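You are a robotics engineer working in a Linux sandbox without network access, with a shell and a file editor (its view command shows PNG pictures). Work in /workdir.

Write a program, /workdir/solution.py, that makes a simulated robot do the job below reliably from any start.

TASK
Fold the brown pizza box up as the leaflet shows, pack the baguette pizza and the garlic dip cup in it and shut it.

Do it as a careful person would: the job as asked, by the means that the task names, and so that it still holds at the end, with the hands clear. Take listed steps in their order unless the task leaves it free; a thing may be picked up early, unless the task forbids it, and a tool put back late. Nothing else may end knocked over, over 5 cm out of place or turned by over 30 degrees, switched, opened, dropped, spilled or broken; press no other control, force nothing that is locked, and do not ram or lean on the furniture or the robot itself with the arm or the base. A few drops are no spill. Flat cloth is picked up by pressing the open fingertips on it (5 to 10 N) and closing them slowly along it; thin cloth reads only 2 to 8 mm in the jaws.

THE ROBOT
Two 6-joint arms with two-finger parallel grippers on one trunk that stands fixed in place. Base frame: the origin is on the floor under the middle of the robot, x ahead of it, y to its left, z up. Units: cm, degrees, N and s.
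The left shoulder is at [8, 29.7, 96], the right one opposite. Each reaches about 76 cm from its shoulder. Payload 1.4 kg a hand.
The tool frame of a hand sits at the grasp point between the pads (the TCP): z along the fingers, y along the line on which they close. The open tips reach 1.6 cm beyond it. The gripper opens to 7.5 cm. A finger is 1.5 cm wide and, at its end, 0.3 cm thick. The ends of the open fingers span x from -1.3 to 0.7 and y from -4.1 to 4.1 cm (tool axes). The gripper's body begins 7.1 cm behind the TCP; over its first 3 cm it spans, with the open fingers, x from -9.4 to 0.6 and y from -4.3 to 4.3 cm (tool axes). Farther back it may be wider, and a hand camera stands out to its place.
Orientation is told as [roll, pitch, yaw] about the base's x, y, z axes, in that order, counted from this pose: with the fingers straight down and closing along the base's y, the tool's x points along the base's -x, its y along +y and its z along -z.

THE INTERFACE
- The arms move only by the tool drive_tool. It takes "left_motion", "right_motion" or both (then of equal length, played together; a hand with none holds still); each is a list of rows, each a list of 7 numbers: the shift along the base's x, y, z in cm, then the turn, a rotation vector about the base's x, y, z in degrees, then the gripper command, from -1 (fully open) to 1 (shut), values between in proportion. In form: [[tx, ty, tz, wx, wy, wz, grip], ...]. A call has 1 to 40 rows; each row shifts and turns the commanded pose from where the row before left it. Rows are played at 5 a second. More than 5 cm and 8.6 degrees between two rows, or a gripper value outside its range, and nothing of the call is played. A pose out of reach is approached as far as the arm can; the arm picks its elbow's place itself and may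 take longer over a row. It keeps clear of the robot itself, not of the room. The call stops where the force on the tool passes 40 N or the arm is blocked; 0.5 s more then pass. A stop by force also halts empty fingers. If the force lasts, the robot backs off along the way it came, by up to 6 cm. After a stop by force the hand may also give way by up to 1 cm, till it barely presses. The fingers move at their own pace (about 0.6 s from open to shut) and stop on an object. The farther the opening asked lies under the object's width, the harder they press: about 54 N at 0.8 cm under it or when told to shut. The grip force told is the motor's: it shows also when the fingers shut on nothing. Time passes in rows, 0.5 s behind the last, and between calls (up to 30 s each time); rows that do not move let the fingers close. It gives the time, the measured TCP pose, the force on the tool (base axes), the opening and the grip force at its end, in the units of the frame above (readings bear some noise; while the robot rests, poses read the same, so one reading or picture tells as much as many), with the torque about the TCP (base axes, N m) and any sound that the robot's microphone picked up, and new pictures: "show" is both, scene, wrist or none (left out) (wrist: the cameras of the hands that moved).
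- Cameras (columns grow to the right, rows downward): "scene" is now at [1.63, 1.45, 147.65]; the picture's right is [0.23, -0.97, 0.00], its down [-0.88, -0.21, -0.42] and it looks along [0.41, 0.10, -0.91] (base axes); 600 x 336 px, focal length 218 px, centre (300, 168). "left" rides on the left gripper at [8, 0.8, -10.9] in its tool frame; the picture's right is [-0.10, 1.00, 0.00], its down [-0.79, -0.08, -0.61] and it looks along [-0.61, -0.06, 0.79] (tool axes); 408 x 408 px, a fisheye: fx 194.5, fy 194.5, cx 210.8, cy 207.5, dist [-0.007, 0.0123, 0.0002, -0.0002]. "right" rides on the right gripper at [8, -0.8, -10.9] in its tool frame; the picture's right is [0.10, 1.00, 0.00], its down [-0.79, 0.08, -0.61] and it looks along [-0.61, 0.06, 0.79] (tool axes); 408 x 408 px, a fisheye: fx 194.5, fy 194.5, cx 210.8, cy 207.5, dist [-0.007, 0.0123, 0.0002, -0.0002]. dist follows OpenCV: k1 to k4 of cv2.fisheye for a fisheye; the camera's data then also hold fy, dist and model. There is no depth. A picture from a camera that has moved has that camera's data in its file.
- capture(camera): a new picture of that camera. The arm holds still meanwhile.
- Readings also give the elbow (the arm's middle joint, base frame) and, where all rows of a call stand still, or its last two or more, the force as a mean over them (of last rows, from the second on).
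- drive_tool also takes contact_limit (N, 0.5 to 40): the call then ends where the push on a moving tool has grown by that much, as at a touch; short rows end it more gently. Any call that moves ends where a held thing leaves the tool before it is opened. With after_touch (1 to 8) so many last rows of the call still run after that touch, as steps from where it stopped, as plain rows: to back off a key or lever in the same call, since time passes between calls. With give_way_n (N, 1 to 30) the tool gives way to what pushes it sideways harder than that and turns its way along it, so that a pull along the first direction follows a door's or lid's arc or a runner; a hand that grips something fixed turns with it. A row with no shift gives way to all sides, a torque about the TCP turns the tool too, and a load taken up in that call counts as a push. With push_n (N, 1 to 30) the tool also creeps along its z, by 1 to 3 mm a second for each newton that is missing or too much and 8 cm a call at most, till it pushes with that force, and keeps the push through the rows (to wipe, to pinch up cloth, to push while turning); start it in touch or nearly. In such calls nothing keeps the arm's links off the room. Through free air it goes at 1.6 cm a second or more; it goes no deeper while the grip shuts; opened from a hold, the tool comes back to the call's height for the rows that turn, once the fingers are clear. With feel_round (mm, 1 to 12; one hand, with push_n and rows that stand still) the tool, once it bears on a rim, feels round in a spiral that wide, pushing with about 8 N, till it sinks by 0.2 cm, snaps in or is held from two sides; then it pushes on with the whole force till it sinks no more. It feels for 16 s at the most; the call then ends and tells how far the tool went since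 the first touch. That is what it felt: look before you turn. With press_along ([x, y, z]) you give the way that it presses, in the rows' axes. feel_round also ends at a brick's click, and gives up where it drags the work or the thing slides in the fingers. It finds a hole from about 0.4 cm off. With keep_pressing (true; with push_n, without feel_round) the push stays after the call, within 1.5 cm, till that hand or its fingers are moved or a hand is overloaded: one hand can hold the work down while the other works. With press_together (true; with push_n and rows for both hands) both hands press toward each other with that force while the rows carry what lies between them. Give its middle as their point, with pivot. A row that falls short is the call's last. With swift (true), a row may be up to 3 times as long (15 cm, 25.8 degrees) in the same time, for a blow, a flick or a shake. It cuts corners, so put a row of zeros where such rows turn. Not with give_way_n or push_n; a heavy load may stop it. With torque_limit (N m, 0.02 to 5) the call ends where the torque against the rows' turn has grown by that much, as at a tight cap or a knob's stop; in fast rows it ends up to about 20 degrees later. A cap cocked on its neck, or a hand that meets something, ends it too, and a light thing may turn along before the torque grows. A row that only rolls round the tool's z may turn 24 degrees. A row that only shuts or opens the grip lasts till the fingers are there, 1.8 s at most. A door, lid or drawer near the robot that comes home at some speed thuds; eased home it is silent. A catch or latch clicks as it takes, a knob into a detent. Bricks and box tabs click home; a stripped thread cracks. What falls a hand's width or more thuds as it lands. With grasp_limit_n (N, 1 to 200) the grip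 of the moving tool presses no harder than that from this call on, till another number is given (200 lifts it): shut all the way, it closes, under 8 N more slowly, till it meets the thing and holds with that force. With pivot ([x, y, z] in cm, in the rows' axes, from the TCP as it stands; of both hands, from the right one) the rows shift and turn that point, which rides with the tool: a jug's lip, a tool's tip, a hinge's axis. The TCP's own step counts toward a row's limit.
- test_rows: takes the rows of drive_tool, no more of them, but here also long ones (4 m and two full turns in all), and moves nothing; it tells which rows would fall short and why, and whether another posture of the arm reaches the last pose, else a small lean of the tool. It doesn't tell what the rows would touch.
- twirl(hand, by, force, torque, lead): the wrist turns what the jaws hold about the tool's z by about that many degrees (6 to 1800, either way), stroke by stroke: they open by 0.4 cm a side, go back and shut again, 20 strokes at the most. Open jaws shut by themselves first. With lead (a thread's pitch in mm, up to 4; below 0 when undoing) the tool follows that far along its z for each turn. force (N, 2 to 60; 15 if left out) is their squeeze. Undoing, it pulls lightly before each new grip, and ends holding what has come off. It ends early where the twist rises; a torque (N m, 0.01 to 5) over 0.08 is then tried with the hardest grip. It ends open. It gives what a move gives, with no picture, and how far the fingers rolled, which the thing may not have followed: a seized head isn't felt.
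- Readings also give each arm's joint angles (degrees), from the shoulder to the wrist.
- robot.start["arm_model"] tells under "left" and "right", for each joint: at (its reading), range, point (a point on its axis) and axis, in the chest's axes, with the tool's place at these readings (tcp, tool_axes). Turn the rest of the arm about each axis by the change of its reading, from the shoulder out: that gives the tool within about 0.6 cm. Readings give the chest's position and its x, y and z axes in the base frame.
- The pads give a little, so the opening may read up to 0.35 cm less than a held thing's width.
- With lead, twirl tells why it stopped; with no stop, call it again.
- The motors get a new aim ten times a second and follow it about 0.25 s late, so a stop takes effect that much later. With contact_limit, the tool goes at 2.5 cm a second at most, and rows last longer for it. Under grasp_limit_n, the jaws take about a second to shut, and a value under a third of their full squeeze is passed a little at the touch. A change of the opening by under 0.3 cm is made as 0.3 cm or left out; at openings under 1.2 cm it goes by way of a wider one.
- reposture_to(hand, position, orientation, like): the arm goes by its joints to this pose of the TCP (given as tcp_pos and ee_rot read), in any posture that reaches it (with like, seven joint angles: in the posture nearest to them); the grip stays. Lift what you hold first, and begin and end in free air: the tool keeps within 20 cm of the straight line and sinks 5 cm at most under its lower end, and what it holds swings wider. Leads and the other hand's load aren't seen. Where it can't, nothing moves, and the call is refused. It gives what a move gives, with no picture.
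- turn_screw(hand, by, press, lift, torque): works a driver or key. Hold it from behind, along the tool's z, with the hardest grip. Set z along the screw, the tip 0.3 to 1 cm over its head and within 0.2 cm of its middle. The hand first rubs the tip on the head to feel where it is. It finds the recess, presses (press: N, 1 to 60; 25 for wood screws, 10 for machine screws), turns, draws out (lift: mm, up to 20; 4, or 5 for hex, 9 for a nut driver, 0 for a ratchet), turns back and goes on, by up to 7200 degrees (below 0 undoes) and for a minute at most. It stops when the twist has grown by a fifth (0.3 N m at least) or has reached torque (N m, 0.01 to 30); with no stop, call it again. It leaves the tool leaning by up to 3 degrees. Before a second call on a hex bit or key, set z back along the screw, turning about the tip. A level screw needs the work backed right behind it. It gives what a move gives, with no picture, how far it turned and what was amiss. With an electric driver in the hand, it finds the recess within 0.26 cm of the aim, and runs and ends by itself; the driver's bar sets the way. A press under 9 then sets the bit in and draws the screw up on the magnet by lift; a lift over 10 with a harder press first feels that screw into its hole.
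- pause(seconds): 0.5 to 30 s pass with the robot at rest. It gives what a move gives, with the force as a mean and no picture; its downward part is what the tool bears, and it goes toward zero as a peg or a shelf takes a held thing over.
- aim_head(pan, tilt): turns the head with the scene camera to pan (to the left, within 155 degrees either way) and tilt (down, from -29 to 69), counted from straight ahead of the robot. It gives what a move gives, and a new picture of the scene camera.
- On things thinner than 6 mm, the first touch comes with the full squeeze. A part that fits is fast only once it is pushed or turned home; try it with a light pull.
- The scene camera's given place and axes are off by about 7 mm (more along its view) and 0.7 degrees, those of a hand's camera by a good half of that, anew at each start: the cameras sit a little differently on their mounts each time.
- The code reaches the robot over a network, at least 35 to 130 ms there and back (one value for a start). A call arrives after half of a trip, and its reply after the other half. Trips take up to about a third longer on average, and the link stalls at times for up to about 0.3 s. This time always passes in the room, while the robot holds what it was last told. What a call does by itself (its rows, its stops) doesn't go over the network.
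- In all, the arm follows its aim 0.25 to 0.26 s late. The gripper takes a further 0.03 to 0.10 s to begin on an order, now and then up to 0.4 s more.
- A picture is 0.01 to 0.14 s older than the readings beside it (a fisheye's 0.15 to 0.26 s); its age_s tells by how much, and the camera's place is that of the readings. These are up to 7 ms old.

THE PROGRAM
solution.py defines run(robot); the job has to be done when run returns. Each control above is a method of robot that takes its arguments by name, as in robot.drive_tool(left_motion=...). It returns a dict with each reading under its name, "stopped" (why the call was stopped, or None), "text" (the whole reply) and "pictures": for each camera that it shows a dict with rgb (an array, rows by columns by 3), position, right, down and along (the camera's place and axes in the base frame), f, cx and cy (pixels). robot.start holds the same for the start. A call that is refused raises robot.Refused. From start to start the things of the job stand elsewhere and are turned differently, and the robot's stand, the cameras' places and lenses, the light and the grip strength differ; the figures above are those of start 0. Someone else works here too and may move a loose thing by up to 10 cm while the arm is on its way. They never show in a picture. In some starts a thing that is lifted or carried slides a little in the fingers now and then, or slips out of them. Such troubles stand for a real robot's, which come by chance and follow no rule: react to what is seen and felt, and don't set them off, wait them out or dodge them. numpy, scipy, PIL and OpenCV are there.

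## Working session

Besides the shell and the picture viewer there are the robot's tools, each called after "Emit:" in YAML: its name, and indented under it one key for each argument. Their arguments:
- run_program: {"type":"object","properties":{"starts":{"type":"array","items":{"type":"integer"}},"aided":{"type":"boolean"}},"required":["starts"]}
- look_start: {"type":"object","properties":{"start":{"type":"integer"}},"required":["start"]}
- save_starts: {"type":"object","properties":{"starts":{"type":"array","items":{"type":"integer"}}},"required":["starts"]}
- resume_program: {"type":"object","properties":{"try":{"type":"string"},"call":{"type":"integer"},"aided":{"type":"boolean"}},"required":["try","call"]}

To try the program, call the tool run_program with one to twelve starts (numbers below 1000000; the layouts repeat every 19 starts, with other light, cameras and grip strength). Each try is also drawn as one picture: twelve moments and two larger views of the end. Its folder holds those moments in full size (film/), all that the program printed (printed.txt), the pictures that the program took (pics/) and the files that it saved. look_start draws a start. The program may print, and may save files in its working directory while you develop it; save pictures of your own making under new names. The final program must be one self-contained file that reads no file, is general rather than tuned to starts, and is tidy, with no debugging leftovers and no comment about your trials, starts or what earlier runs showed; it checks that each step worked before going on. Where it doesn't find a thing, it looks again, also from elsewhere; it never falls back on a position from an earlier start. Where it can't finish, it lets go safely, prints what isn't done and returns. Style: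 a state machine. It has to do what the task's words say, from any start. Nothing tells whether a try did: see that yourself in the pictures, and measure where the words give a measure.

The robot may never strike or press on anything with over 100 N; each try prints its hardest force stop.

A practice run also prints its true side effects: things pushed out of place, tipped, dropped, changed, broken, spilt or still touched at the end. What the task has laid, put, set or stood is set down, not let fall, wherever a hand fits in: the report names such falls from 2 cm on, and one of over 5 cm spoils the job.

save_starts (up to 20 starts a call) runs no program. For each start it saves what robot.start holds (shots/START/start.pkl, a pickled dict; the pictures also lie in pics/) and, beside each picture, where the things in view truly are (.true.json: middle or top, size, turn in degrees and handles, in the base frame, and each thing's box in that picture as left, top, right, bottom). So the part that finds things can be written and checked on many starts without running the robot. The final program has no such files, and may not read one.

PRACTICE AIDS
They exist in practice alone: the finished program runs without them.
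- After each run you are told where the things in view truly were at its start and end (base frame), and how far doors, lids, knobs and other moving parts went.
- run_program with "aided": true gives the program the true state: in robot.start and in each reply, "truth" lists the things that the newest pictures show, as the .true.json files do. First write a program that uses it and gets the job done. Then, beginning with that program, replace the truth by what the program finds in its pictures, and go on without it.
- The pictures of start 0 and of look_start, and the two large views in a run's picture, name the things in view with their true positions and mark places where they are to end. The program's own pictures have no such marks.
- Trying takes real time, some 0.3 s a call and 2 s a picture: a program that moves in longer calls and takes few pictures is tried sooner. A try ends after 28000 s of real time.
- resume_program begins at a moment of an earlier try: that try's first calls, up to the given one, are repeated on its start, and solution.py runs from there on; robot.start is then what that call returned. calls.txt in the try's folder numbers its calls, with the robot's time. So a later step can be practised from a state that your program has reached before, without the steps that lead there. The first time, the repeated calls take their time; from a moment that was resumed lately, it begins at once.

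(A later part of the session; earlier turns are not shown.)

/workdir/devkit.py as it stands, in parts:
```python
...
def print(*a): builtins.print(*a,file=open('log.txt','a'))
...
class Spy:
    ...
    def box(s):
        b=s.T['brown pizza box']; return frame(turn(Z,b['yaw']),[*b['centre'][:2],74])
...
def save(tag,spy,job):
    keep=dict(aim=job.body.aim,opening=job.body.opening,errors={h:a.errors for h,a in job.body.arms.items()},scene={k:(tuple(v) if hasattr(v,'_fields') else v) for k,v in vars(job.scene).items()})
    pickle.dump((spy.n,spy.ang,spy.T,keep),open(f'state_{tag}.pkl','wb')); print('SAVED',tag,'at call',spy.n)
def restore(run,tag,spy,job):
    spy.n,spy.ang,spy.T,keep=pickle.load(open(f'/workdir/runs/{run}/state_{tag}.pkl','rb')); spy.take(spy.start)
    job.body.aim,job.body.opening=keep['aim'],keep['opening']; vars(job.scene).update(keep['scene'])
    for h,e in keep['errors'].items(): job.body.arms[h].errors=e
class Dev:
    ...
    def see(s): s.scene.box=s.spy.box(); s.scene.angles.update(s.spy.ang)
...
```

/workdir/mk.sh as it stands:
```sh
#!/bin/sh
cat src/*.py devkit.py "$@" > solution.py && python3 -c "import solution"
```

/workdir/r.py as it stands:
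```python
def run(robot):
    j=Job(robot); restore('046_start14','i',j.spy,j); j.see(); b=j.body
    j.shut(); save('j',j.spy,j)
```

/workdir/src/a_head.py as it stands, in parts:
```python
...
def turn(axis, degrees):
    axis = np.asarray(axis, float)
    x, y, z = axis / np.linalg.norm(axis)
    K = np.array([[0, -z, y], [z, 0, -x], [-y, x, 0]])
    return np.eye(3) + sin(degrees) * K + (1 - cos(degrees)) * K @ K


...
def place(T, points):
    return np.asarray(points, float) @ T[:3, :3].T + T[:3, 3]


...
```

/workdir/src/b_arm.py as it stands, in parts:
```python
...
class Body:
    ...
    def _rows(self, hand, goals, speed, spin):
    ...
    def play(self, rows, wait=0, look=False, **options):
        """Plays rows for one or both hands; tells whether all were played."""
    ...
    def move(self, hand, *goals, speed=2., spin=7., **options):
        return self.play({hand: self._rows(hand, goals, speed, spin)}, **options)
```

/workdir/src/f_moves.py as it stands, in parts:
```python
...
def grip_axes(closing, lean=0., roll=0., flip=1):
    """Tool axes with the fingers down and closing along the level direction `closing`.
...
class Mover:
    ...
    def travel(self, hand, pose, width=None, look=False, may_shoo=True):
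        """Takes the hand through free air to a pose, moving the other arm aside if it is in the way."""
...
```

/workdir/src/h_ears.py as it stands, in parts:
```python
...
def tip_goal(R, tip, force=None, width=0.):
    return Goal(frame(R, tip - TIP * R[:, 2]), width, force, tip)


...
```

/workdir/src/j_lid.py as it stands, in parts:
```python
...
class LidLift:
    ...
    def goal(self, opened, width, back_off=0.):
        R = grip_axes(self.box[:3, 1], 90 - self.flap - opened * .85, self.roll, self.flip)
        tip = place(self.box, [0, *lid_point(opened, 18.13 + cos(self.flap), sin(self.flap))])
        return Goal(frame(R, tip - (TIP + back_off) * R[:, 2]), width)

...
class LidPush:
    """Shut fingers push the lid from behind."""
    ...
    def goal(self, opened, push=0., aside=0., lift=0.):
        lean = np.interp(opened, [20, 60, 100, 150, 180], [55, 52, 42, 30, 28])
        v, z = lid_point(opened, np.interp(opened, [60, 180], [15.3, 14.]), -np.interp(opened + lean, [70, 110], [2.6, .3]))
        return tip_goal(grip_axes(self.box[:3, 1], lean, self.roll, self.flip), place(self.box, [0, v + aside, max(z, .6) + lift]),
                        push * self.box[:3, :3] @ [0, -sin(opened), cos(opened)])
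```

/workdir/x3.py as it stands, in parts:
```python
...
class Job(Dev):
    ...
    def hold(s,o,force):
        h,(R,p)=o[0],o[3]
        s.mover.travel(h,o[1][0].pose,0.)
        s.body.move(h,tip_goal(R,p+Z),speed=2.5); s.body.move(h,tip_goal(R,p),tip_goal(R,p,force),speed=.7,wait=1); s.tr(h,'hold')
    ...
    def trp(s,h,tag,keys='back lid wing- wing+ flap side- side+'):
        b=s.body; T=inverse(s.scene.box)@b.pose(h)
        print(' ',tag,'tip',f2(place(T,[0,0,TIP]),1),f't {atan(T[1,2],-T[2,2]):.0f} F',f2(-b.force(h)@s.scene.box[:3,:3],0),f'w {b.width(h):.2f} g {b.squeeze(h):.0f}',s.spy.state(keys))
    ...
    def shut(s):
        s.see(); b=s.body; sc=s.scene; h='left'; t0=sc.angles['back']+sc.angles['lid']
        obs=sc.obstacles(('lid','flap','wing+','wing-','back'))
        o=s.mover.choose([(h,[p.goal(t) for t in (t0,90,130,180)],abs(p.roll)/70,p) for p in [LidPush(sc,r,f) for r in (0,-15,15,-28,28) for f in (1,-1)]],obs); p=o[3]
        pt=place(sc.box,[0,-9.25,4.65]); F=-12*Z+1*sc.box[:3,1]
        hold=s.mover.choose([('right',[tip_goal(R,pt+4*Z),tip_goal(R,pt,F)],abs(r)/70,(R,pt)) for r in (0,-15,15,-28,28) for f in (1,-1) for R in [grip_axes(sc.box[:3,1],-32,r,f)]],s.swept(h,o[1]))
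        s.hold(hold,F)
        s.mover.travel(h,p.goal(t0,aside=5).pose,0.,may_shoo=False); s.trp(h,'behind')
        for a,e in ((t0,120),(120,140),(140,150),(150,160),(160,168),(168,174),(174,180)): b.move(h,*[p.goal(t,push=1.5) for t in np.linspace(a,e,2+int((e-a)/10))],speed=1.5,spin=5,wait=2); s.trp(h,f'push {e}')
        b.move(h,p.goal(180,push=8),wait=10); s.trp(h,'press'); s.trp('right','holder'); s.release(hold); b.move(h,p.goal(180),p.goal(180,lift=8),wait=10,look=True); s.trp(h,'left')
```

```bash
cd /workdir && ./L 70
```

```text
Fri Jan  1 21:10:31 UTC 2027
== runs/047_start14
  hold tip 0.6 -9.0 5.0 F -1 1 -13 w 0.00 g 0 #280 side-=90 bear-=90 back=33 fear-=90 wing-=85 inner=85 front=89 top=94 side+=90 bear+=85 wing+=84 fea
  behind tip -0.3 31.7 9.4 t -54 F 0 1 -0 w 0.00 g 42 #281 back=33 lid=1 wing-=85 wing+=84 flap=88 side-=90 side+=90
  push 120 tip -0.5 2.5 17.1 t -37 F 0 -1 -1 w 0.00 g 42 #282 back=91 lid=30 wing-=85 wing+=84 flap=88 side-=90 side+=90
  push 140 tip -0.5 -1.0 15.0 t -34 F 3 -5 -7 w 0.00 g 42 #283 back=91 lid=44 wing-=85 wing+=84 flap=88 side-=90 side+=90 z 74.4
  push 150 tip -0.5 -2.5 11.7 t -30 F 1 -2 0 w 0.00 g 42 #284 back=91 lid=60 wing-=87 wing+=87 flap=88 side-=90 side+=90
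  push 160 tip -0.5 -3.5 9.5 t -29 F 1 -0 -1 w 0.00 g 42 #285 back=91 lid=69 wing-=87 wing+=87 flap=88 side-=90 side+=90
  push 168 tip -0.4 -4.1 7.7 t -29 F -1 -0 -2 w 0.00 g 43 #286 back=91 lid=77 wing-=87 wing+=87 flap=88 side-=90 side+=90
  push 174 tip -0.3 -4.2 7.4 t -29 F 3 -4 -7 w 0.00 g 42 #287 back=91 lid=78 wing-=87 wing+=87 flap=89 side-=90 side+=90
  push 180 tip -0.3 -4.2 7.3 t -29 F 5 -7 -14 w 0.00 g 42 #288 back=91 lid=78 wing-=87 wing+=87 flap=89 side-=90 side+=90
  press tip -0.2 -4.5 7.4 t -30 F 4 -7 -20 w 0.00 g 42 #289 back=91 lid=78 wing-=87 wing+=87 flap=89 side-=90 side+=90
  holder tip 0.6 -9.1 4.9 t 32 F -2 0 -11 w 0.00 g 0 #289 back=91 lid=78 wing-=87 wing+=87 flap=89 side-=90 side+=90
  #291 box moved 0.8 -1.5 -1.0
  left tip -0.4 -4.3 12.3 t -28 F 1 0 1 w 0.00 g 42 #291 back=83 lid=68 wing-=87 wing+=87 flap=89 side-=90 side+=90
SAVED j at call 291
```

```bash
cd /workdir
python3 - <<'E'
s=open('x3.py').read()
s=s.replace("pt=place(sc.box,[0,-9.25,4.65]); F=-12*Z+1*sc.box[:3,1]","pt=place(sc.box,[0,-8.15,4.6]); F=-9*Z+2*sc.box[:3,1]").replace("grip_axes(sc.box[:3,1],-32,r,f)","grip_axes(sc.box[:3,1],-46,r,f)")
k=s.index("        for a,e in ((t0,120)")
s=s[:k]+'''        for a,e in ((t0,128),(128,148),(148,162),(162,168),(168,174)): b.move(h,*[p.goal(t,push=1.5) for t in np.linspace(a,e,2+int((e-a)/10))],speed=1.5,spin=5,wait=2); s.trp(h,f'push {e}')
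        s.trp('right','holder'); R,pt=hold[3]; b.move('right',tip_goal(R,pt+.2*Z),tip_goal(R,pt+.5*Z-3*R[:,2]),tip_goal(R,pt+2*Z-8*R[:,2]),speed=1,look=True); s.trp(h,'alone')
        b.move(h,p.goal(180,push=3),wait=2,speed=.5); s.trp(h,'shut')
        b.move(h,p.goal(180,push=12),wait=10); s.trp(h,'press')
        for l in (.5,1,2,4,8): b.move(h,p.goal(180,lift=l),wait=4,look=l==8); s.trp(h,'left')
'''
open('x3.py','w').write(s)
E
./mk.sh x3.py r.py
```

```text
(no output)
```

Emit:
resume_program:
  try: "046_start14"
  call: 277
  aided: true

```text
start 14: the program ran to its end; ended at 847 s after 17 calls; force stops 0; side effects: pizza box lid is still touched; picture: runs/048_start14/film.png
truly, at the start (base frame, cm): brown pizza box middle [42.3, 7.5, 74.1], turned 5.0 degrees; baguette pizza middle [42.9, -18.7, 75.3], turned 151.0 degrees; brown pizza box inside top [42.3, 7.6, 74.3], turned 5.0 degrees; garlic dip cup middle [59.8, -13.9, 75.4], turned -13.0 degrees; brown pizza box left side middle [31.2, 6.5, 74.1], turned to 0.0 degrees (shut 90.0, open 0.0); brown pizza box left back ear middle [30.2, 18.1, 74.1], turned to 0.0 degrees (shut 90.0, open 0.0); brown pizza box back wall middle [41.3, 19.2, 74.1], turned to -0.0 degrees (shut 90.0, open 0.0); brown pizza box left front ear middle [32.2, -5.4, 74.1], turned to -0.0 degrees (shut 90.0, open 0.0); brown pizza box left lid wing middle [30.1, 29.7, 74.1], turned to 0.0 degrees (shut 90.0, open 0.0); brown pizza box inner wall middle [43.8, -9.1, 74.1], turned to 0.0 degrees (shut 90.0, open 0.0); brown pizza box front wall middle [43.4, -4.2, 74.1], turned to -0.0 degrees (shut 90.0, open 0.0); brown pizza box lid middle [40.4, 30.3, 74.1], turned to 0.0 degrees (shut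 90.0, open 0.0); brown pizza box wall top middle [43.6, -6.7, 74.1], turned to 0.0 degrees (shut 90.0, open 0.0); brown pizza box right side middle [53.5, 8.4, 74.1], turned to 0.0 degrees (shut 90.0, open 0.0); brown pizza box right back ear middle [52.5, 20.1, 74.1], turned to 0.0 degrees (shut 90.0, open 0.0); brown pizza box right lid wing middle [50.6, 31.5, 74.1], turned to 0.0 degrees (shut 90.0, open 0.0)
truly, at the end (base frame, cm): brown pizza box middle [43.2, 5.4, 74.2], turned -1.0 degrees; baguette pizza middle [37.0, -21.8, 75.3], turned 149.0 degrees; brown pizza box inside top [43.2, 5.6, 74.3], turned -1.0 degrees; garlic dip cup middle [59.8, -13.9, 75.4], turned -13.0 degrees; brown pizza box lid flap middle [43.1, -2.1, 87.2], turned to 24.1 degrees (shut 90.0, open 0.0); brown pizza box lid middle [43.2, 7.5, 82.7], turned to 68.5 degrees (shut 90.0, open 0.0); brown pizza box wall top middle [43.1, -3.8, 78.4], turned to 93.8 degrees (shut 90.0, open 0.0); brown pizza box left lid wing middle [34.5, 6.6, 81.4], turned to 87.1 degrees (shut 90.0, open 0.0); brown pizza box front wall middle [43.0, -4.2, 76.3], turned to 89.3 degrees (shut 90.0, open 0.0); brown pizza box inner wall middle [43.1, -3.5, 76.3], turned to 85.3 degrees (shut 90.0, open 0.0); brown pizza box right lid wing middle [51.9, 6.4, 81.4], turned to 87.1 degrees (shut 90.0, open 0.0); brown pizza box left front ear middle [36.7, -3.8, 76.3], turned to 89.5 degrees (shut 90.0, open 0.0); brown pizza box left side middle [34.1, 5.5, 76.3], turned to 89.6 degrees (shut 90.0, open 0.0); brown pizza box right side middle [52.2, 5.3, 76.3], turned to 89.6 degrees (shut 90.0, open 0.0); brown pizza box back wall middle [43.3, 15.2, 76.3], turned to 83.0 degrees (shut 90.0, open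 0.0); brown pizza box left back ear middle [36.7, 14.7, 76.3], turned to 89.0 degrees (shut 90.0, open 0.0)
truly, parts that move: brown pizza box left side turns from 90 (shut) to 0 (open) degrees: 0 at the start, 0 to 89.6 on the way, 89.6 at the end; brown pizza box left back ear turns from 90 (shut) to 0 (open) degrees: 0 at the start, 0 to 90.5 on the way, 89 at the end; brown pizza box back wall turns from 90 (shut) to 0 (open) degrees: -0 at the start, -0 to 90.6 on the way, 83 at the end; brown pizza box left front ear turns from 90 (shut) to 0 (open) degrees: -0 at the start, -0 to 89.5 on the way, 89.5 at the end; brown pizza box left lid wing turns from 90 (shut) to 0 (open) degrees: 0 at the start, 0 to 87.4 on the way, 87.1 at the end; brown pizza box inner wall turns from 90 (shut) to 0 (open) degrees: 0 at the start, 0 to 85.3 on the way, 85.3 at the end; brown pizza box front wall turns from 90 (shut) to 0 (open) degrees: -0 at the start, -0 to 89.4 on the way, 89.3 at the end; brown pizza box lid turns from 90 (shut) to 0 (open) degrees: 0 at the start, 0 to 89.5 on the way, 68.5 at the end
```

```bash
cd /workdir && ./L 70
```

```text
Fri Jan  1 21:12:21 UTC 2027
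== runs/048_start14
  hold tip 0.4 -8.0 4.6 F 0 1 -9 w 0.00 g 0 #280 side-=90 bear-=90 back=33 fear-=90 wing-=85 inner=85 front=89 top=94 side+=90 bear+=85 wing+=84 fear+
  behind tip -0.3 31.7 9.4 t -54 F 0 1 -0 w 0.00 g 42 #281 back=33 lid=1 wing-=85 wing+=84 flap=88 side-=90 side+=90
  push 128 tip -0.6 0.9 15.8 t -35 F 0 -1 -1 w 0.00 g 42 #282 back=91 lid=38 wing-=85 wing+=84 flap=88 side-=90 side+=90
  push 148 tip -0.6 -2.3 12.2 t -31 F 1 -1 -1 w 0.00 g 42 #283 back=91 lid=57 wing-=87 wing+=87 flap=88 side-=90 side+=90
  push 162 tip -0.5 -3.7 9.0 t -29 F 0 -1 -0 w 0.00 g 42 #284 back=91 lid=71 wing-=87 wing+=87 flap=88 side-=90 side+=90
  push 168 tip -0.6 -3.9 8.3 t -29 F 3 -3 -5 w 0.00 g 43 #285 back=91 lid=74 wing-=87 wing+=87 flap=88 side-=90 side+=90
  push 174 tip -0.5 -3.9 8.2 t -29 F 3 -6 -13 w 0.00 g 42 #286 back=91 lid=74 wing-=87 wing+=87 flap=88 side-=90 side+=90
  holder tip 0.4 -8.0 4.5 t 45 F 0 2 -8 w 0.00 g 0 #286 back=91 lid=74 wing-=87 wing+=87 flap=88 side-=90 side+=90
  #287 box moved 0.6 -1.2 -2.0
  alone tip 0.2 -4.6 7.1 t -30 F 0 -1 -2 w 0.00 g 43 #287 back=89 lid=81 wing-=87 wing+=87 flap=31 side-=90 side+=90
  #288 box moved -0.3 0.3 0.0
  shut tip -0.5 -4.0 5.1 t -28 F 1 -1 -6 w 0.00 g 43 #288 back=91 lid=88 wing-=87 wing+=87 flap=19 side-=90 side+=90
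  press tip -0.1 -4.2 5.0 t -28 F 0 -0 -14 w 0.00 g 43 #289 back=90 lid=90 wing-=87 wing+=87 flap=-3 side-=90 side+=90
  left tip -0.5 -4.1 5.0 t -28 F 0 -0 -1 w 0.00 g 43 #290 back=90 lid=88 wing-=87 wing+=87 flap=12 side-=90 side+=90
  left tip -0.5 -4.1 5.2 t -28 F 0 -0 -0 w 0.00 g 42 #291 back=90 lid=88 wing-=87 wing+=87 flap=24 side-=90 side+=90
  left tip -0.5 -4.0 6.3 t -28 F 1 0 0 w 0.00 g 42 #292 back=88 lid=85 wing-=87 wing+=87 flap=24 side-=90 side+=90
  left tip -0.6 -4.0 8.1 t -27 F 0 0 -0 w 0.00 g 42 #293 back=86 lid=80 wing-=87 wing+=87 flap=24 side-=90 side+=90
  left tip -0.3 -4.1 12.2 t -28 F -0 1 0 w 0.00 g 42 #294 back=83 lid=68 wing-=87 wing+=87 flap=24 side-=90 side+=90
SAVED j at call 294
```

```bash
cd /workdir
cat > r.py <<'E'
def run(robot):
    j=s=Job(robot); restore('046_start14','i',j.spy,j); j.see(); b=j.body; sc=j.scene; h='left'
    p=LidPush(sc,-15,1); pt=place(sc.box,[0,-9.25,4.65]); F=-12*Z+1*sc.box[:3,1]; R=grip_axes(sc.box[:3,1],-32,0,1)
    s.hold(('right',[tip_goal(R,pt+4*Z)],0,(R,pt)),F)
    s.mover.travel(h,p.goal(33,aside=5).pose,0.,may_shoo=False)
    for T in (0,10,30,90,180):
        b.move(h,*[p.goal(t,push=1.5) for t in np.linspace(40,112,8)],speed=2.5,wait=1)
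        for k in range(0,T,30): b.reading=s.spy.pause(seconds=min(30,T))
        s.trp(h,f'held {T}','back lid')
        b.move(h,*[p.goal(t) for t in np.linspace(105,33,6)],speed=3,wait=2); s.trp(h,'rest','back lid')
E
./mk.sh x3.py r.py
```

```text
(no output)
```

Emit:
resume_program:
  try: "046_start14"
  call: 277
  aided: true

```text
start 14: the program ran to its end; ended at 1167 s after 25 calls; force stops 0; side effects: pizza box roll is still touched; picture: runs/049_start14/film.png
truly, at the start (base frame, cm): brown pizza box middle [42.3, 7.5, 74.1], turned 5.0 degrees; baguette pizza middle [42.9, -18.7, 75.3], turned 151.0 degrees; brown pizza box inside top [42.3, 7.6, 74.3], turned 5.0 degrees; garlic dip cup middle [59.8, -13.9, 75.4], turned -13.0 degrees; brown pizza box left side middle [31.2, 6.5, 74.1], turned to 0.0 degrees (shut 90.0, open 0.0); brown pizza box left back ear middle [30.2, 18.1, 74.1], turned to 0.0 degrees (shut 90.0, open 0.0); brown pizza box back wall middle [41.3, 19.2, 74.1], turned to -0.0 degrees (shut 90.0, open 0.0); brown pizza box left front ear middle [32.2, -5.4, 74.1], turned to -0.0 degrees (shut 90.0, open 0.0); brown pizza box left lid wing middle [30.1, 29.7, 74.1], turned to 0.0 degrees (shut 90.0, open 0.0); brown pizza box inner wall middle [43.8, -9.1, 74.1], turned to 0.0 degrees (shut 90.0, open 0.0); brown pizza box front wall middle [43.4, -4.2, 74.1], turned to -0.0 degrees (shut 90.0, open 0.0); brown pizza box lid middle [40.4, 30.3, 74.1], turned to 0.0 degrees (shut 90.0, open 0.0); brown pizza box wall top middle [43.6, -6.7, 74.1], turned to 0.0 degrees (shut 90.0, open 0.0); brown pizza box right side middle [53.5, 8.4, 74.1], turned to 0.0 degrees (shut 90.0, open 0.0); brown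 pizza box right back ear middle [52.5, 20.1, 74.1], turned to 0.0 degrees (shut 90.0, open 0.0); brown pizza box right lid wing middle [50.6, 31.5, 74.1], turned to 0.0 degrees (shut 90.0, open 0.0)
truly, at the end (base frame, cm): brown pizza box middle [42.7, 6.8, 74.1], turned 1.0 degrees; baguette pizza middle [37.0, -21.8, 75.3], turned 149.0 degrees; brown pizza box inside top [42.7, 7.0, 74.3], turned 1.0 degrees; garlic dip cup middle [59.8, -13.9, 75.4], turned -13.0 degrees; brown pizza box wall top middle [42.9, -2.5, 78.4], turned to 93.6 degrees (shut 90.0, open 0.0); brown pizza box front wall middle [42.9, -2.8, 76.3], turned to 89.4 degrees (shut 90.0, open 0.0); brown pizza box inner wall middle [42.9, -2.1, 76.3], turned to 85.4 degrees (shut 90.0, open 0.0); brown pizza box lid middle [42.2, 25.3, 84.1], turned to 8.5 degrees (shut 90.0, open 0.0); brown pizza box lid flap middle [42.1, 29.7, 92.2], turned to 87.6 degrees (shut 90.0, open 0.0); brown pizza box left lid wing middle [33.5, 23.9, 85.3], turned to 85.2 degrees (shut 90.0, open 0.0); brown pizza box right side middle [51.8, 7.0, 76.3], turned to 89.7 degrees (shut 90.0, open 0.0); brown pizza box right lid wing middle [51.0, 24.4, 85.3], turned to 84.0 degrees (shut 90.0, open 0.0); brown pizza box left side middle [33.6, 6.6, 76.3], turned to 89.6 degrees (shut 90.0, open 0.0); brown pizza box back wall middle [42.4, 17.9, 75.6], turned to 42.2 degrees (shut 90.0, open 0.0); brown pizza box left back ear middle [35.8, 15.8, 76.3], turned to 90.5 degrees (shut 90.0, open 0.0); brown pizza box right back ear middle [49.1, 16.4, 76.3], turned to 85.6 degrees (shut 90.0, open 0.0)
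truly, parts that move: brown pizza box left side turns from 90 (shut) to 0 (open) degrees: 0 at the start, 0 to 89.6 on the way, 89.6 at the end; brown pizza box left back ear turns from 90 (shut) to 0 (open) degrees: 0 at the start, 0 to 90.5 on the way, 90.5 at the end; brown pizza box back wall turns from 90 (shut) to 0 (open) degrees: -0 at the start, -0 to 90.6 on the way, 42.2 at the end; brown pizza box left front ear turns from 90 (shut) to 0 (open) degrees: -0 at the start, -0 to -0 on the way, -0 at the end; brown pizza box left lid wing turns from 90 (shut) to 0 (open) degrees: 0 at the start, 0 to 85.3 on the way, 85.2 at the end; brown pizza box inner wall turns from 90 (shut) to 0 (open) degrees: 0 at the start, 0 to 85.4 on the way, 85.4 at the end; brown pizza box front wall turns from 90 (shut) to 0 (open) degrees: -0 at the start, -0 to 89.4 on the way, 89.4 at the end; brown pizza box lid turns from 90 (shut) to 0 (open) degrees: 0 at the start, 0 to 21.9 on the way, 8.5 at the end
```

```bash
cd /workdir && ./L 70
```

```text
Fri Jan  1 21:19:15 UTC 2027
== runs/049_start14
  hold tip 0.5 -9.1 4.9 F -1 1 -12 w 0.00 g 0 #280 side-=90 bear-=90 back=33 fear-=90 wing-=85 inner=85 front=89 top=94 side+=90 bear+=85 wing+=84 fea
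  held 0 tip -0.3 4.5 18.3 t -39 F 1 -2 -1 w 0.00 g 42 #282 back=91 lid=21
  rest tip -0.3 27.1 9.0 t -54 F 1 2 0 w 0.00 g 42 #283 back=37 lid=5
  held 10 tip -0.4 4.5 18.1 t -40 F 1 -0 -1 w 0.00 g 42 #285 back=91 lid=21
  rest tip -0.2 27.1 9.1 t -53 F 0 0 0 w 0.00 g 43 #286 back=42 lid=8
  held 30 tip -0.5 4.5 18.2 t -40 F 1 -1 -1 w 0.00 g 43 #288 back=91 lid=21
  rest tip -0.3 27.4 9.1 t -54 F 1 2 -1 w 0.00 g 42 #289 back=42 lid=8
  held 90 tip -0.4 4.4 18.2 t -40 F 0 0 -1 w 0.00 g 42 #293 back=91 lid=22
  rest tip -0.2 27.5 9.0 t -54 F 1 1 0 w 0.00 g 42 #294 back=42 lid=8
  held 180 tip -0.3 4.3 18.1 t -40 F 1 -1 -0 w 0.00 g 42 #301 back=91 lid=22
  rest tip -0.1 27.3 9.0 t -53 F -0 1 0 w 0.00 g 43 #302 back=42 lid=8
```

```bash
cd /workdir
python3 - <<'E'
s=open('x3.py').read()
s=s.replace("pt=place(sc.box,[0,-8.15,4.6]); F=-9*Z+2*sc.box[:3,1]","pt=place(sc.box,[0,-9.25,4.65]); F=-12*Z+1*sc.box[:3,1]").replace("grip_axes(sc.box[:3,1],-46,r,f)","grip_axes(sc.box[:3,1],-40,r,f)")
k=s.index("        for a,e in ((t0,128)")
s=s[:k]+'''        for a,e in ((t0,128),(128,148),(148,158)): b.move(h,*[p.goal(t,push=1.5) for t in np.linspace(a,e,2+int((e-a)/10))],speed=1.5,spin=5,wait=2); s.trp(h,f'push {e}')
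        R,pt=hold[3]; V=sc.box[:3,1]; at=lambda v,z: place(sc.box,[0,v,z]); R2=turn(sc.box[:3,0],15)@R
        b.move('right',tip_goal(R,pt+.3*Z),tip_goal(R2,at(-12,5.8)),speed=1); s.trp('right','aside'); save('j',s.spy,s)
        s.p,s.R2=p,R2
    def tuck(s,p,R2):
        b=s.body; sc=s.scene; h='left'; V=sc.box[:3,1]; at=lambda v,z: place(sc.box,[0,v,z])
        def lg(t,down,fw):
            g=p.goal(t); return g._replace(force=-down*Z-fw*V)
        b.move(h,lg(168,4,0),speed=1,wait=2); s.trp(h,'rests')
        for v,f in ((-9.8,0),(-9.2,1.5),(-8.8,3),(-8.4,4),(-8.2,5)):
            b.play({'right':b._rows('right',[tip_goal(R2,at(v,5.8),f*V)],.7,7),'left':b._rows('left',[lg(168,5,f*.7)],.7,7)},wait=2); s.trp('right','tuck'); s.trp(h,'     ','')
            if s.spy.ang['lid']>80.5: break
        b.play({'right':b._rows('right',[tip_goal(R2,at(-9.5,6)),tip_goal(R2,at(-14,8))],1,7),'left':b._rows('left',[lg(173,4,0)],.7,7)},wait=2); s.trp(h,'alone')
        b.move(h,p.goal(180,push=3),wait=2,speed=.5); s.trp(h,'shut')
        b.move(h,p.goal(180,push=12),wait=40); s.trp(h,'press')
        for l in (.5,1,2,4,8): b.move(h,p.goal(180,lift=l),wait=4,look=l==8); s.trp(h,'left')
'''
open('x3.py','w').write(s)
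E
cat > r.py <<'E'
def run(robot):
    j=Job(robot); restore('046_start14','i',j.spy,j); j.see(); b=j.body
    j.shut(); print(j.p.roll,j.p.flip,j.R2.tolist()); j.tuck(j.p,j.R2)
E
./mk.sh x3.py r.py
```

```text
(no output)
```

Emit:
resume_program:
  try: "046_start14"
  call: 277
  aided: true

```text
start 14: the program ran to its end; ended at 860 s after 23 calls; force stops 0; side effects: pizza box lid is still touched; picture: runs/050_start14/film.png
truly, at the start (base frame, cm): brown pizza box middle [42.3, 7.5, 74.1], turned 5.0 degrees; baguette pizza middle [42.9, -18.7, 75.3], turned 151.0 degrees; brown pizza box inside top [42.3, 7.6, 74.3], turned 5.0 degrees; garlic dip cup middle [59.8, -13.9, 75.4], turned -13.0 degrees; brown pizza box left side middle [31.2, 6.5, 74.1], turned to 0.0 degrees (shut 90.0, open 0.0); brown pizza box left back ear middle [30.2, 18.1, 74.1], turned to 0.0 degrees (shut 90.0, open 0.0); brown pizza box back wall middle [41.3, 19.2, 74.1], turned to -0.0 degrees (shut 90.0, open 0.0); brown pizza box left front ear middle [32.2, -5.4, 74.1], turned to -0.0 degrees (shut 90.0, open 0.0); brown pizza box left lid wing middle [30.1, 29.7, 74.1], turned to 0.0 degrees (shut 90.0, open 0.0); brown pizza box inner wall middle [43.8, -9.1, 74.1], turned to 0.0 degrees (shut 90.0, open 0.0); brown pizza box front wall middle [43.4, -4.2, 74.1], turned to -0.0 degrees (shut 90.0, open 0.0); brown pizza box lid middle [40.4, 30.3, 74.1], turned to 0.0 degrees (shut 90.0, open 0.0); brown pizza box wall top middle [43.6, -6.7, 74.1], turned to 0.0 degrees (shut 90.0, open 0.0); brown pizza box right side middle [53.5, 8.4, 74.1], turned to 0.0 degrees (shut 90.0, open 0.0); brown pizza box right back ear middle [52.5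, 20.1, 74.1], turned to 0.0 degrees (shut 90.0, open 0.0); brown pizza box right lid wing middle [50.6, 31.5, 74.1], turned to 0.0 degrees (shut 90.0, open 0.0)
truly, at the end (base frame, cm): brown pizza box middle [43.8, 4.4, 74.1], turned 1.0 degrees; baguette pizza middle [37.0, -21.8, 75.3], turned 149.0 degrees; brown pizza box inside top [43.8, 4.6, 74.3], turned 1.0 degrees; garlic dip cup middle [59.8, -13.9, 75.4], turned -13.0 degrees; brown pizza box lid flap middle [43.9, -1.7, 86.5], turned to 89.1 degrees (shut 90.0, open 0.0); brown pizza box wall top middle [44.0, -4.8, 78.4], turned to 93.7 degrees (shut 90.0, open 0.0); brown pizza box lid middle [43.7, 6.9, 83.2], turned to 65.9 degrees (shut 90.0, open 0.0); brown pizza box front wall middle [44.0, -5.1, 76.3], turned to 89.3 degrees (shut 90.0, open 0.0); brown pizza box inner wall middle [44.0, -4.4, 76.3], turned to 85.3 degrees (shut 90.0, open 0.0); brown pizza box left lid wing middle [35.0, 5.6, 81.9], turned to 87.1 degrees (shut 90.0, open 0.0); brown pizza box right lid wing middle [52.4, 6.0, 81.9], turned to 87.1 degrees (shut 90.0, open 0.0); brown pizza box left side middle [34.7, 4.2, 76.3], turned to 89.6 degrees (shut 90.0, open 0.0); brown pizza box right side middle [52.8, 4.7, 76.3], turned to 89.6 degrees (shut 90.0, open 0.0); brown pizza box back wall middle [43.5, 14.3, 76.3], turned to 82.3 degrees (shut 90.0, open 0.0); brown pizza box left back ear middle [36.9, 13.6, 76.3], turned to 89.0 degrees (shut 90.0, open 0.0); brown pizza box right back ear middle [50.2, 13.9, 76.3], turned to 89.0 degrees (shut 90.0, open 0.0)
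truly, parts that move: brown pizza box left side turns from 90 (shut) to 0 (open) degrees: 0 at the start, 0 to 89.6 on the way, 89.6 at the end; brown pizza box left back ear turns from 90 (shut) to 0 (open) degrees: 0 at the start, 0 to 90.5 on the way, 89 at the end; brown pizza box back wall turns from 90 (shut) to 0 (open) degrees: -0 at the start, -0 to 90.6 on the way, 82.3 at the end; brown pizza box left front ear turns from 90 (shut) to 0 (open) degrees: -0 at the start, -0 to -0 on the way, -0 at the end; brown pizza box left lid wing turns from 90 (shut) to 0 (open) degrees: 0 at the start, 0 to 87.3 on the way, 87.1 at the end; brown pizza box inner wall turns from 90 (shut) to 0 (open) degrees: 0 at the start, 0 to 85.3 on the way, 85.3 at the end; brown pizza box front wall turns from 90 (shut) to 0 (open) degrees: -0 at the start, -0 to 89.6 on the way, 89.3 at the end; brown pizza box lid turns from 90 (shut) to 0 (open) degrees: 0 at the start, 0 to 78.3 on the way, 65.9 at the end
```

```bash
cd /workdir && ./L 70
```

```text
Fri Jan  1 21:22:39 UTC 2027
== runs/050_start14
  hold tip 0.7 -9.0 5.0 F -0 1 -13 w 0.00 g 0 #280 side-=90 bear-=90 back=33 fear-=90 wing-=85 inner=85 front=89 top=94 side+=90 bear+=85 wing+=84 fea
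  behind tip -0.3 31.7 9.3 t -54 F 0 0 -0 w 0.00 g 42 #281 back=33 lid=1 wing-=85 wing+=84 flap=88 side-=90 side+=90
  push 128 tip -0.5 0.9 15.9 t -35 F 0 -1 -1 w 0.00 g 42 #282 back=91 lid=38 wing-=85 wing+=84 flap=88 side-=90 side+=90
  push 148 tip -0.5 -2.3 12.2 t -31 F 1 -1 -0 w 0.00 g 42 #283 back=91 lid=57 wing-=87 wing+=87 flap=88 side-=90 side+=90
  push 158 tip -0.4 -3.4 10.0 t -30 F -0 -1 -1 w 0.00 g 42 #284 back=91 lid=67 wing-=87 wing+=87 flap=88 side-=90 side+=90
  aside tip 0.6 -12.0 6.3 t 55 F 1 -1 -0 w 0.00 g 0 #285 back=91 lid=67 wing-=87 wing+=87 flap=88 side-=90 side+=90
SAVED j at call 285
-15 1 [[-0.9998476951553912, -0.010010289090037119, -0.014296174410863146], [-0.017452406437266057, 0.5734890778810365, 0.8190272834649945], [-6.63622
  rests tip -0.7 -3.2 7.3 t -27 F 2 -2 -4 w 0.00 g 43 #286 back=91 lid=78 wing-=87 wing+=87 flap=88 side-=90 side+=90
  tuck tip 0.6 -9.8 6.3 t 55 F 1 0 0 w 0.00 g 0 #287 back=91 lid=78 wing-=87 wing+=87 flap=88 side-=90 side+=90
        tip -0.6 -3.3 7.2 t -27 F 0 -1 -6 w 0.00 g 43 #287 
  tuck tip 0.3 -8.9 6.3 t 56 F 0 1 -1 w 0.00 g 0 #288 back=91 lid=78 wing-=87 wing+=87 flap=88 side-=90 side+=90
        tip -0.6 -3.4 7.3 t -27 F 1 -2 -5 w 0.00 g 42 #288 
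  tuck tip 0.5 -8.7 6.4 t 56 F 1 4 -2 w 0.00 g 0 #289 back=91 lid=78 wing-=87 wing+=87 flap=88 side-=90 side+=90
        tip -0.7 -3.4 7.2 t -27 F 1 -4 -6 w 0.00 g 42 #289 
  tuck tip 0.5 -8.6 6.4 t 56 F 1 6 -1 w 0.00 g 0 #290 back=91 lid=78 wing-=87 wing+=87 flap=89 side-=90 side+=90
        tip -0.7 -3.4 7.3 t -28 F 2 -4 -6 w 0.00 g 42 #290 
  tuck tip 0.5 -8.5 6.4 t 55 F 1 7 -1 w 0.00 g 0 #291 back=91 lid=78 wing-=87 wing+=87 flap=91 side-=90 side+=90
        tip -0.7 -3.4 7.2 t -27 F 0 -5 -5 w 0.00 g 42 #291 
  alone tip -0.4 -3.6 7.2 t -28 F 2 -4 -10 w 0.00 g 43 #292 back=91 lid=78 wing-=87 wing+=87 flap=91 side-=90 side+=90
  #293 box moved 1.0 -1.3 0.0
  shut tip 0.5 -4.9 7.2 t -31 F 3 -4 -12 w 0.00 g 41 #293 back=91 lid=78 wing-=87 wing+=87 flap=91 side-=90 side+=90
  press tip 0.8 -5.2 7.4 t -32 F 2 -4 -21 w 0.00 g 42 #295 back=91 lid=78 wing-=87 wing+=87 flap=90 side-=90 side+=90
  left tip 0.4 -4.9 7.2 t -31 F 2 -3 -7 w 0.00 g 43 #296 back=91 lid=78 wing-=87 wing+=87 flap=90 side-=90 side+=90
  left tip 0.4 -4.8 7.2 t -31 F 2 -2 -4 w 0.00 g 42 #297 back=91 lid=78 wing-=87 wing+=87 flap=90 side-=90 side+=90
  left tip 0.4 -4.7 7.3 t -30 F 0 1 -1 w 0.00 g 42 #298 back=90 lid=78 wing-=87 wing+=87 flap=90 side-=90 side+=90
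  left tip -0.5 -4.1 8.2 t -28 F 0 -1 0 w 0.00 g 42 #299 back=89 lid=75 wing-=87 wing+=87 flap=89 side-=90 side+=90
  #300 box moved 0.0 -0.8 0.0
  left tip -0.6 -4.0 12.0 t -28 F 0 1 1 w 0.00 g 43 #300 back=82 lid=66 wing-=87 wing+=87 flap=89 side-=90 side+=90
```

```bash
cd /workdir; ls; wc -l src/* x3.py r.py devkit.py
```

```text
L
cal.pkl
cal1.py
cal2.py
cal3.py
cal4.py
crop.py
dev.py
devkit.py
errors.pkl
kin.py
lib.py
mk.sh
model.py
old
pics
plan_dev.py
r.py
runs
sheet.py
shots
solution.py
src
start0
t.py
view
vis_dev.py
x1.py
x2.py
x3.py
   68 src/a_head.py
  219 src/b_arm.py
   85 src/c_box.py
  110 src/f_moves.py
   96 src/g_fold.py
   63 src/h_ears.py
   55 src/i_front.py
   47 src/j_lid.py
  137 x3.py
    3 r.py
   52 devkit.py
  935 total
```

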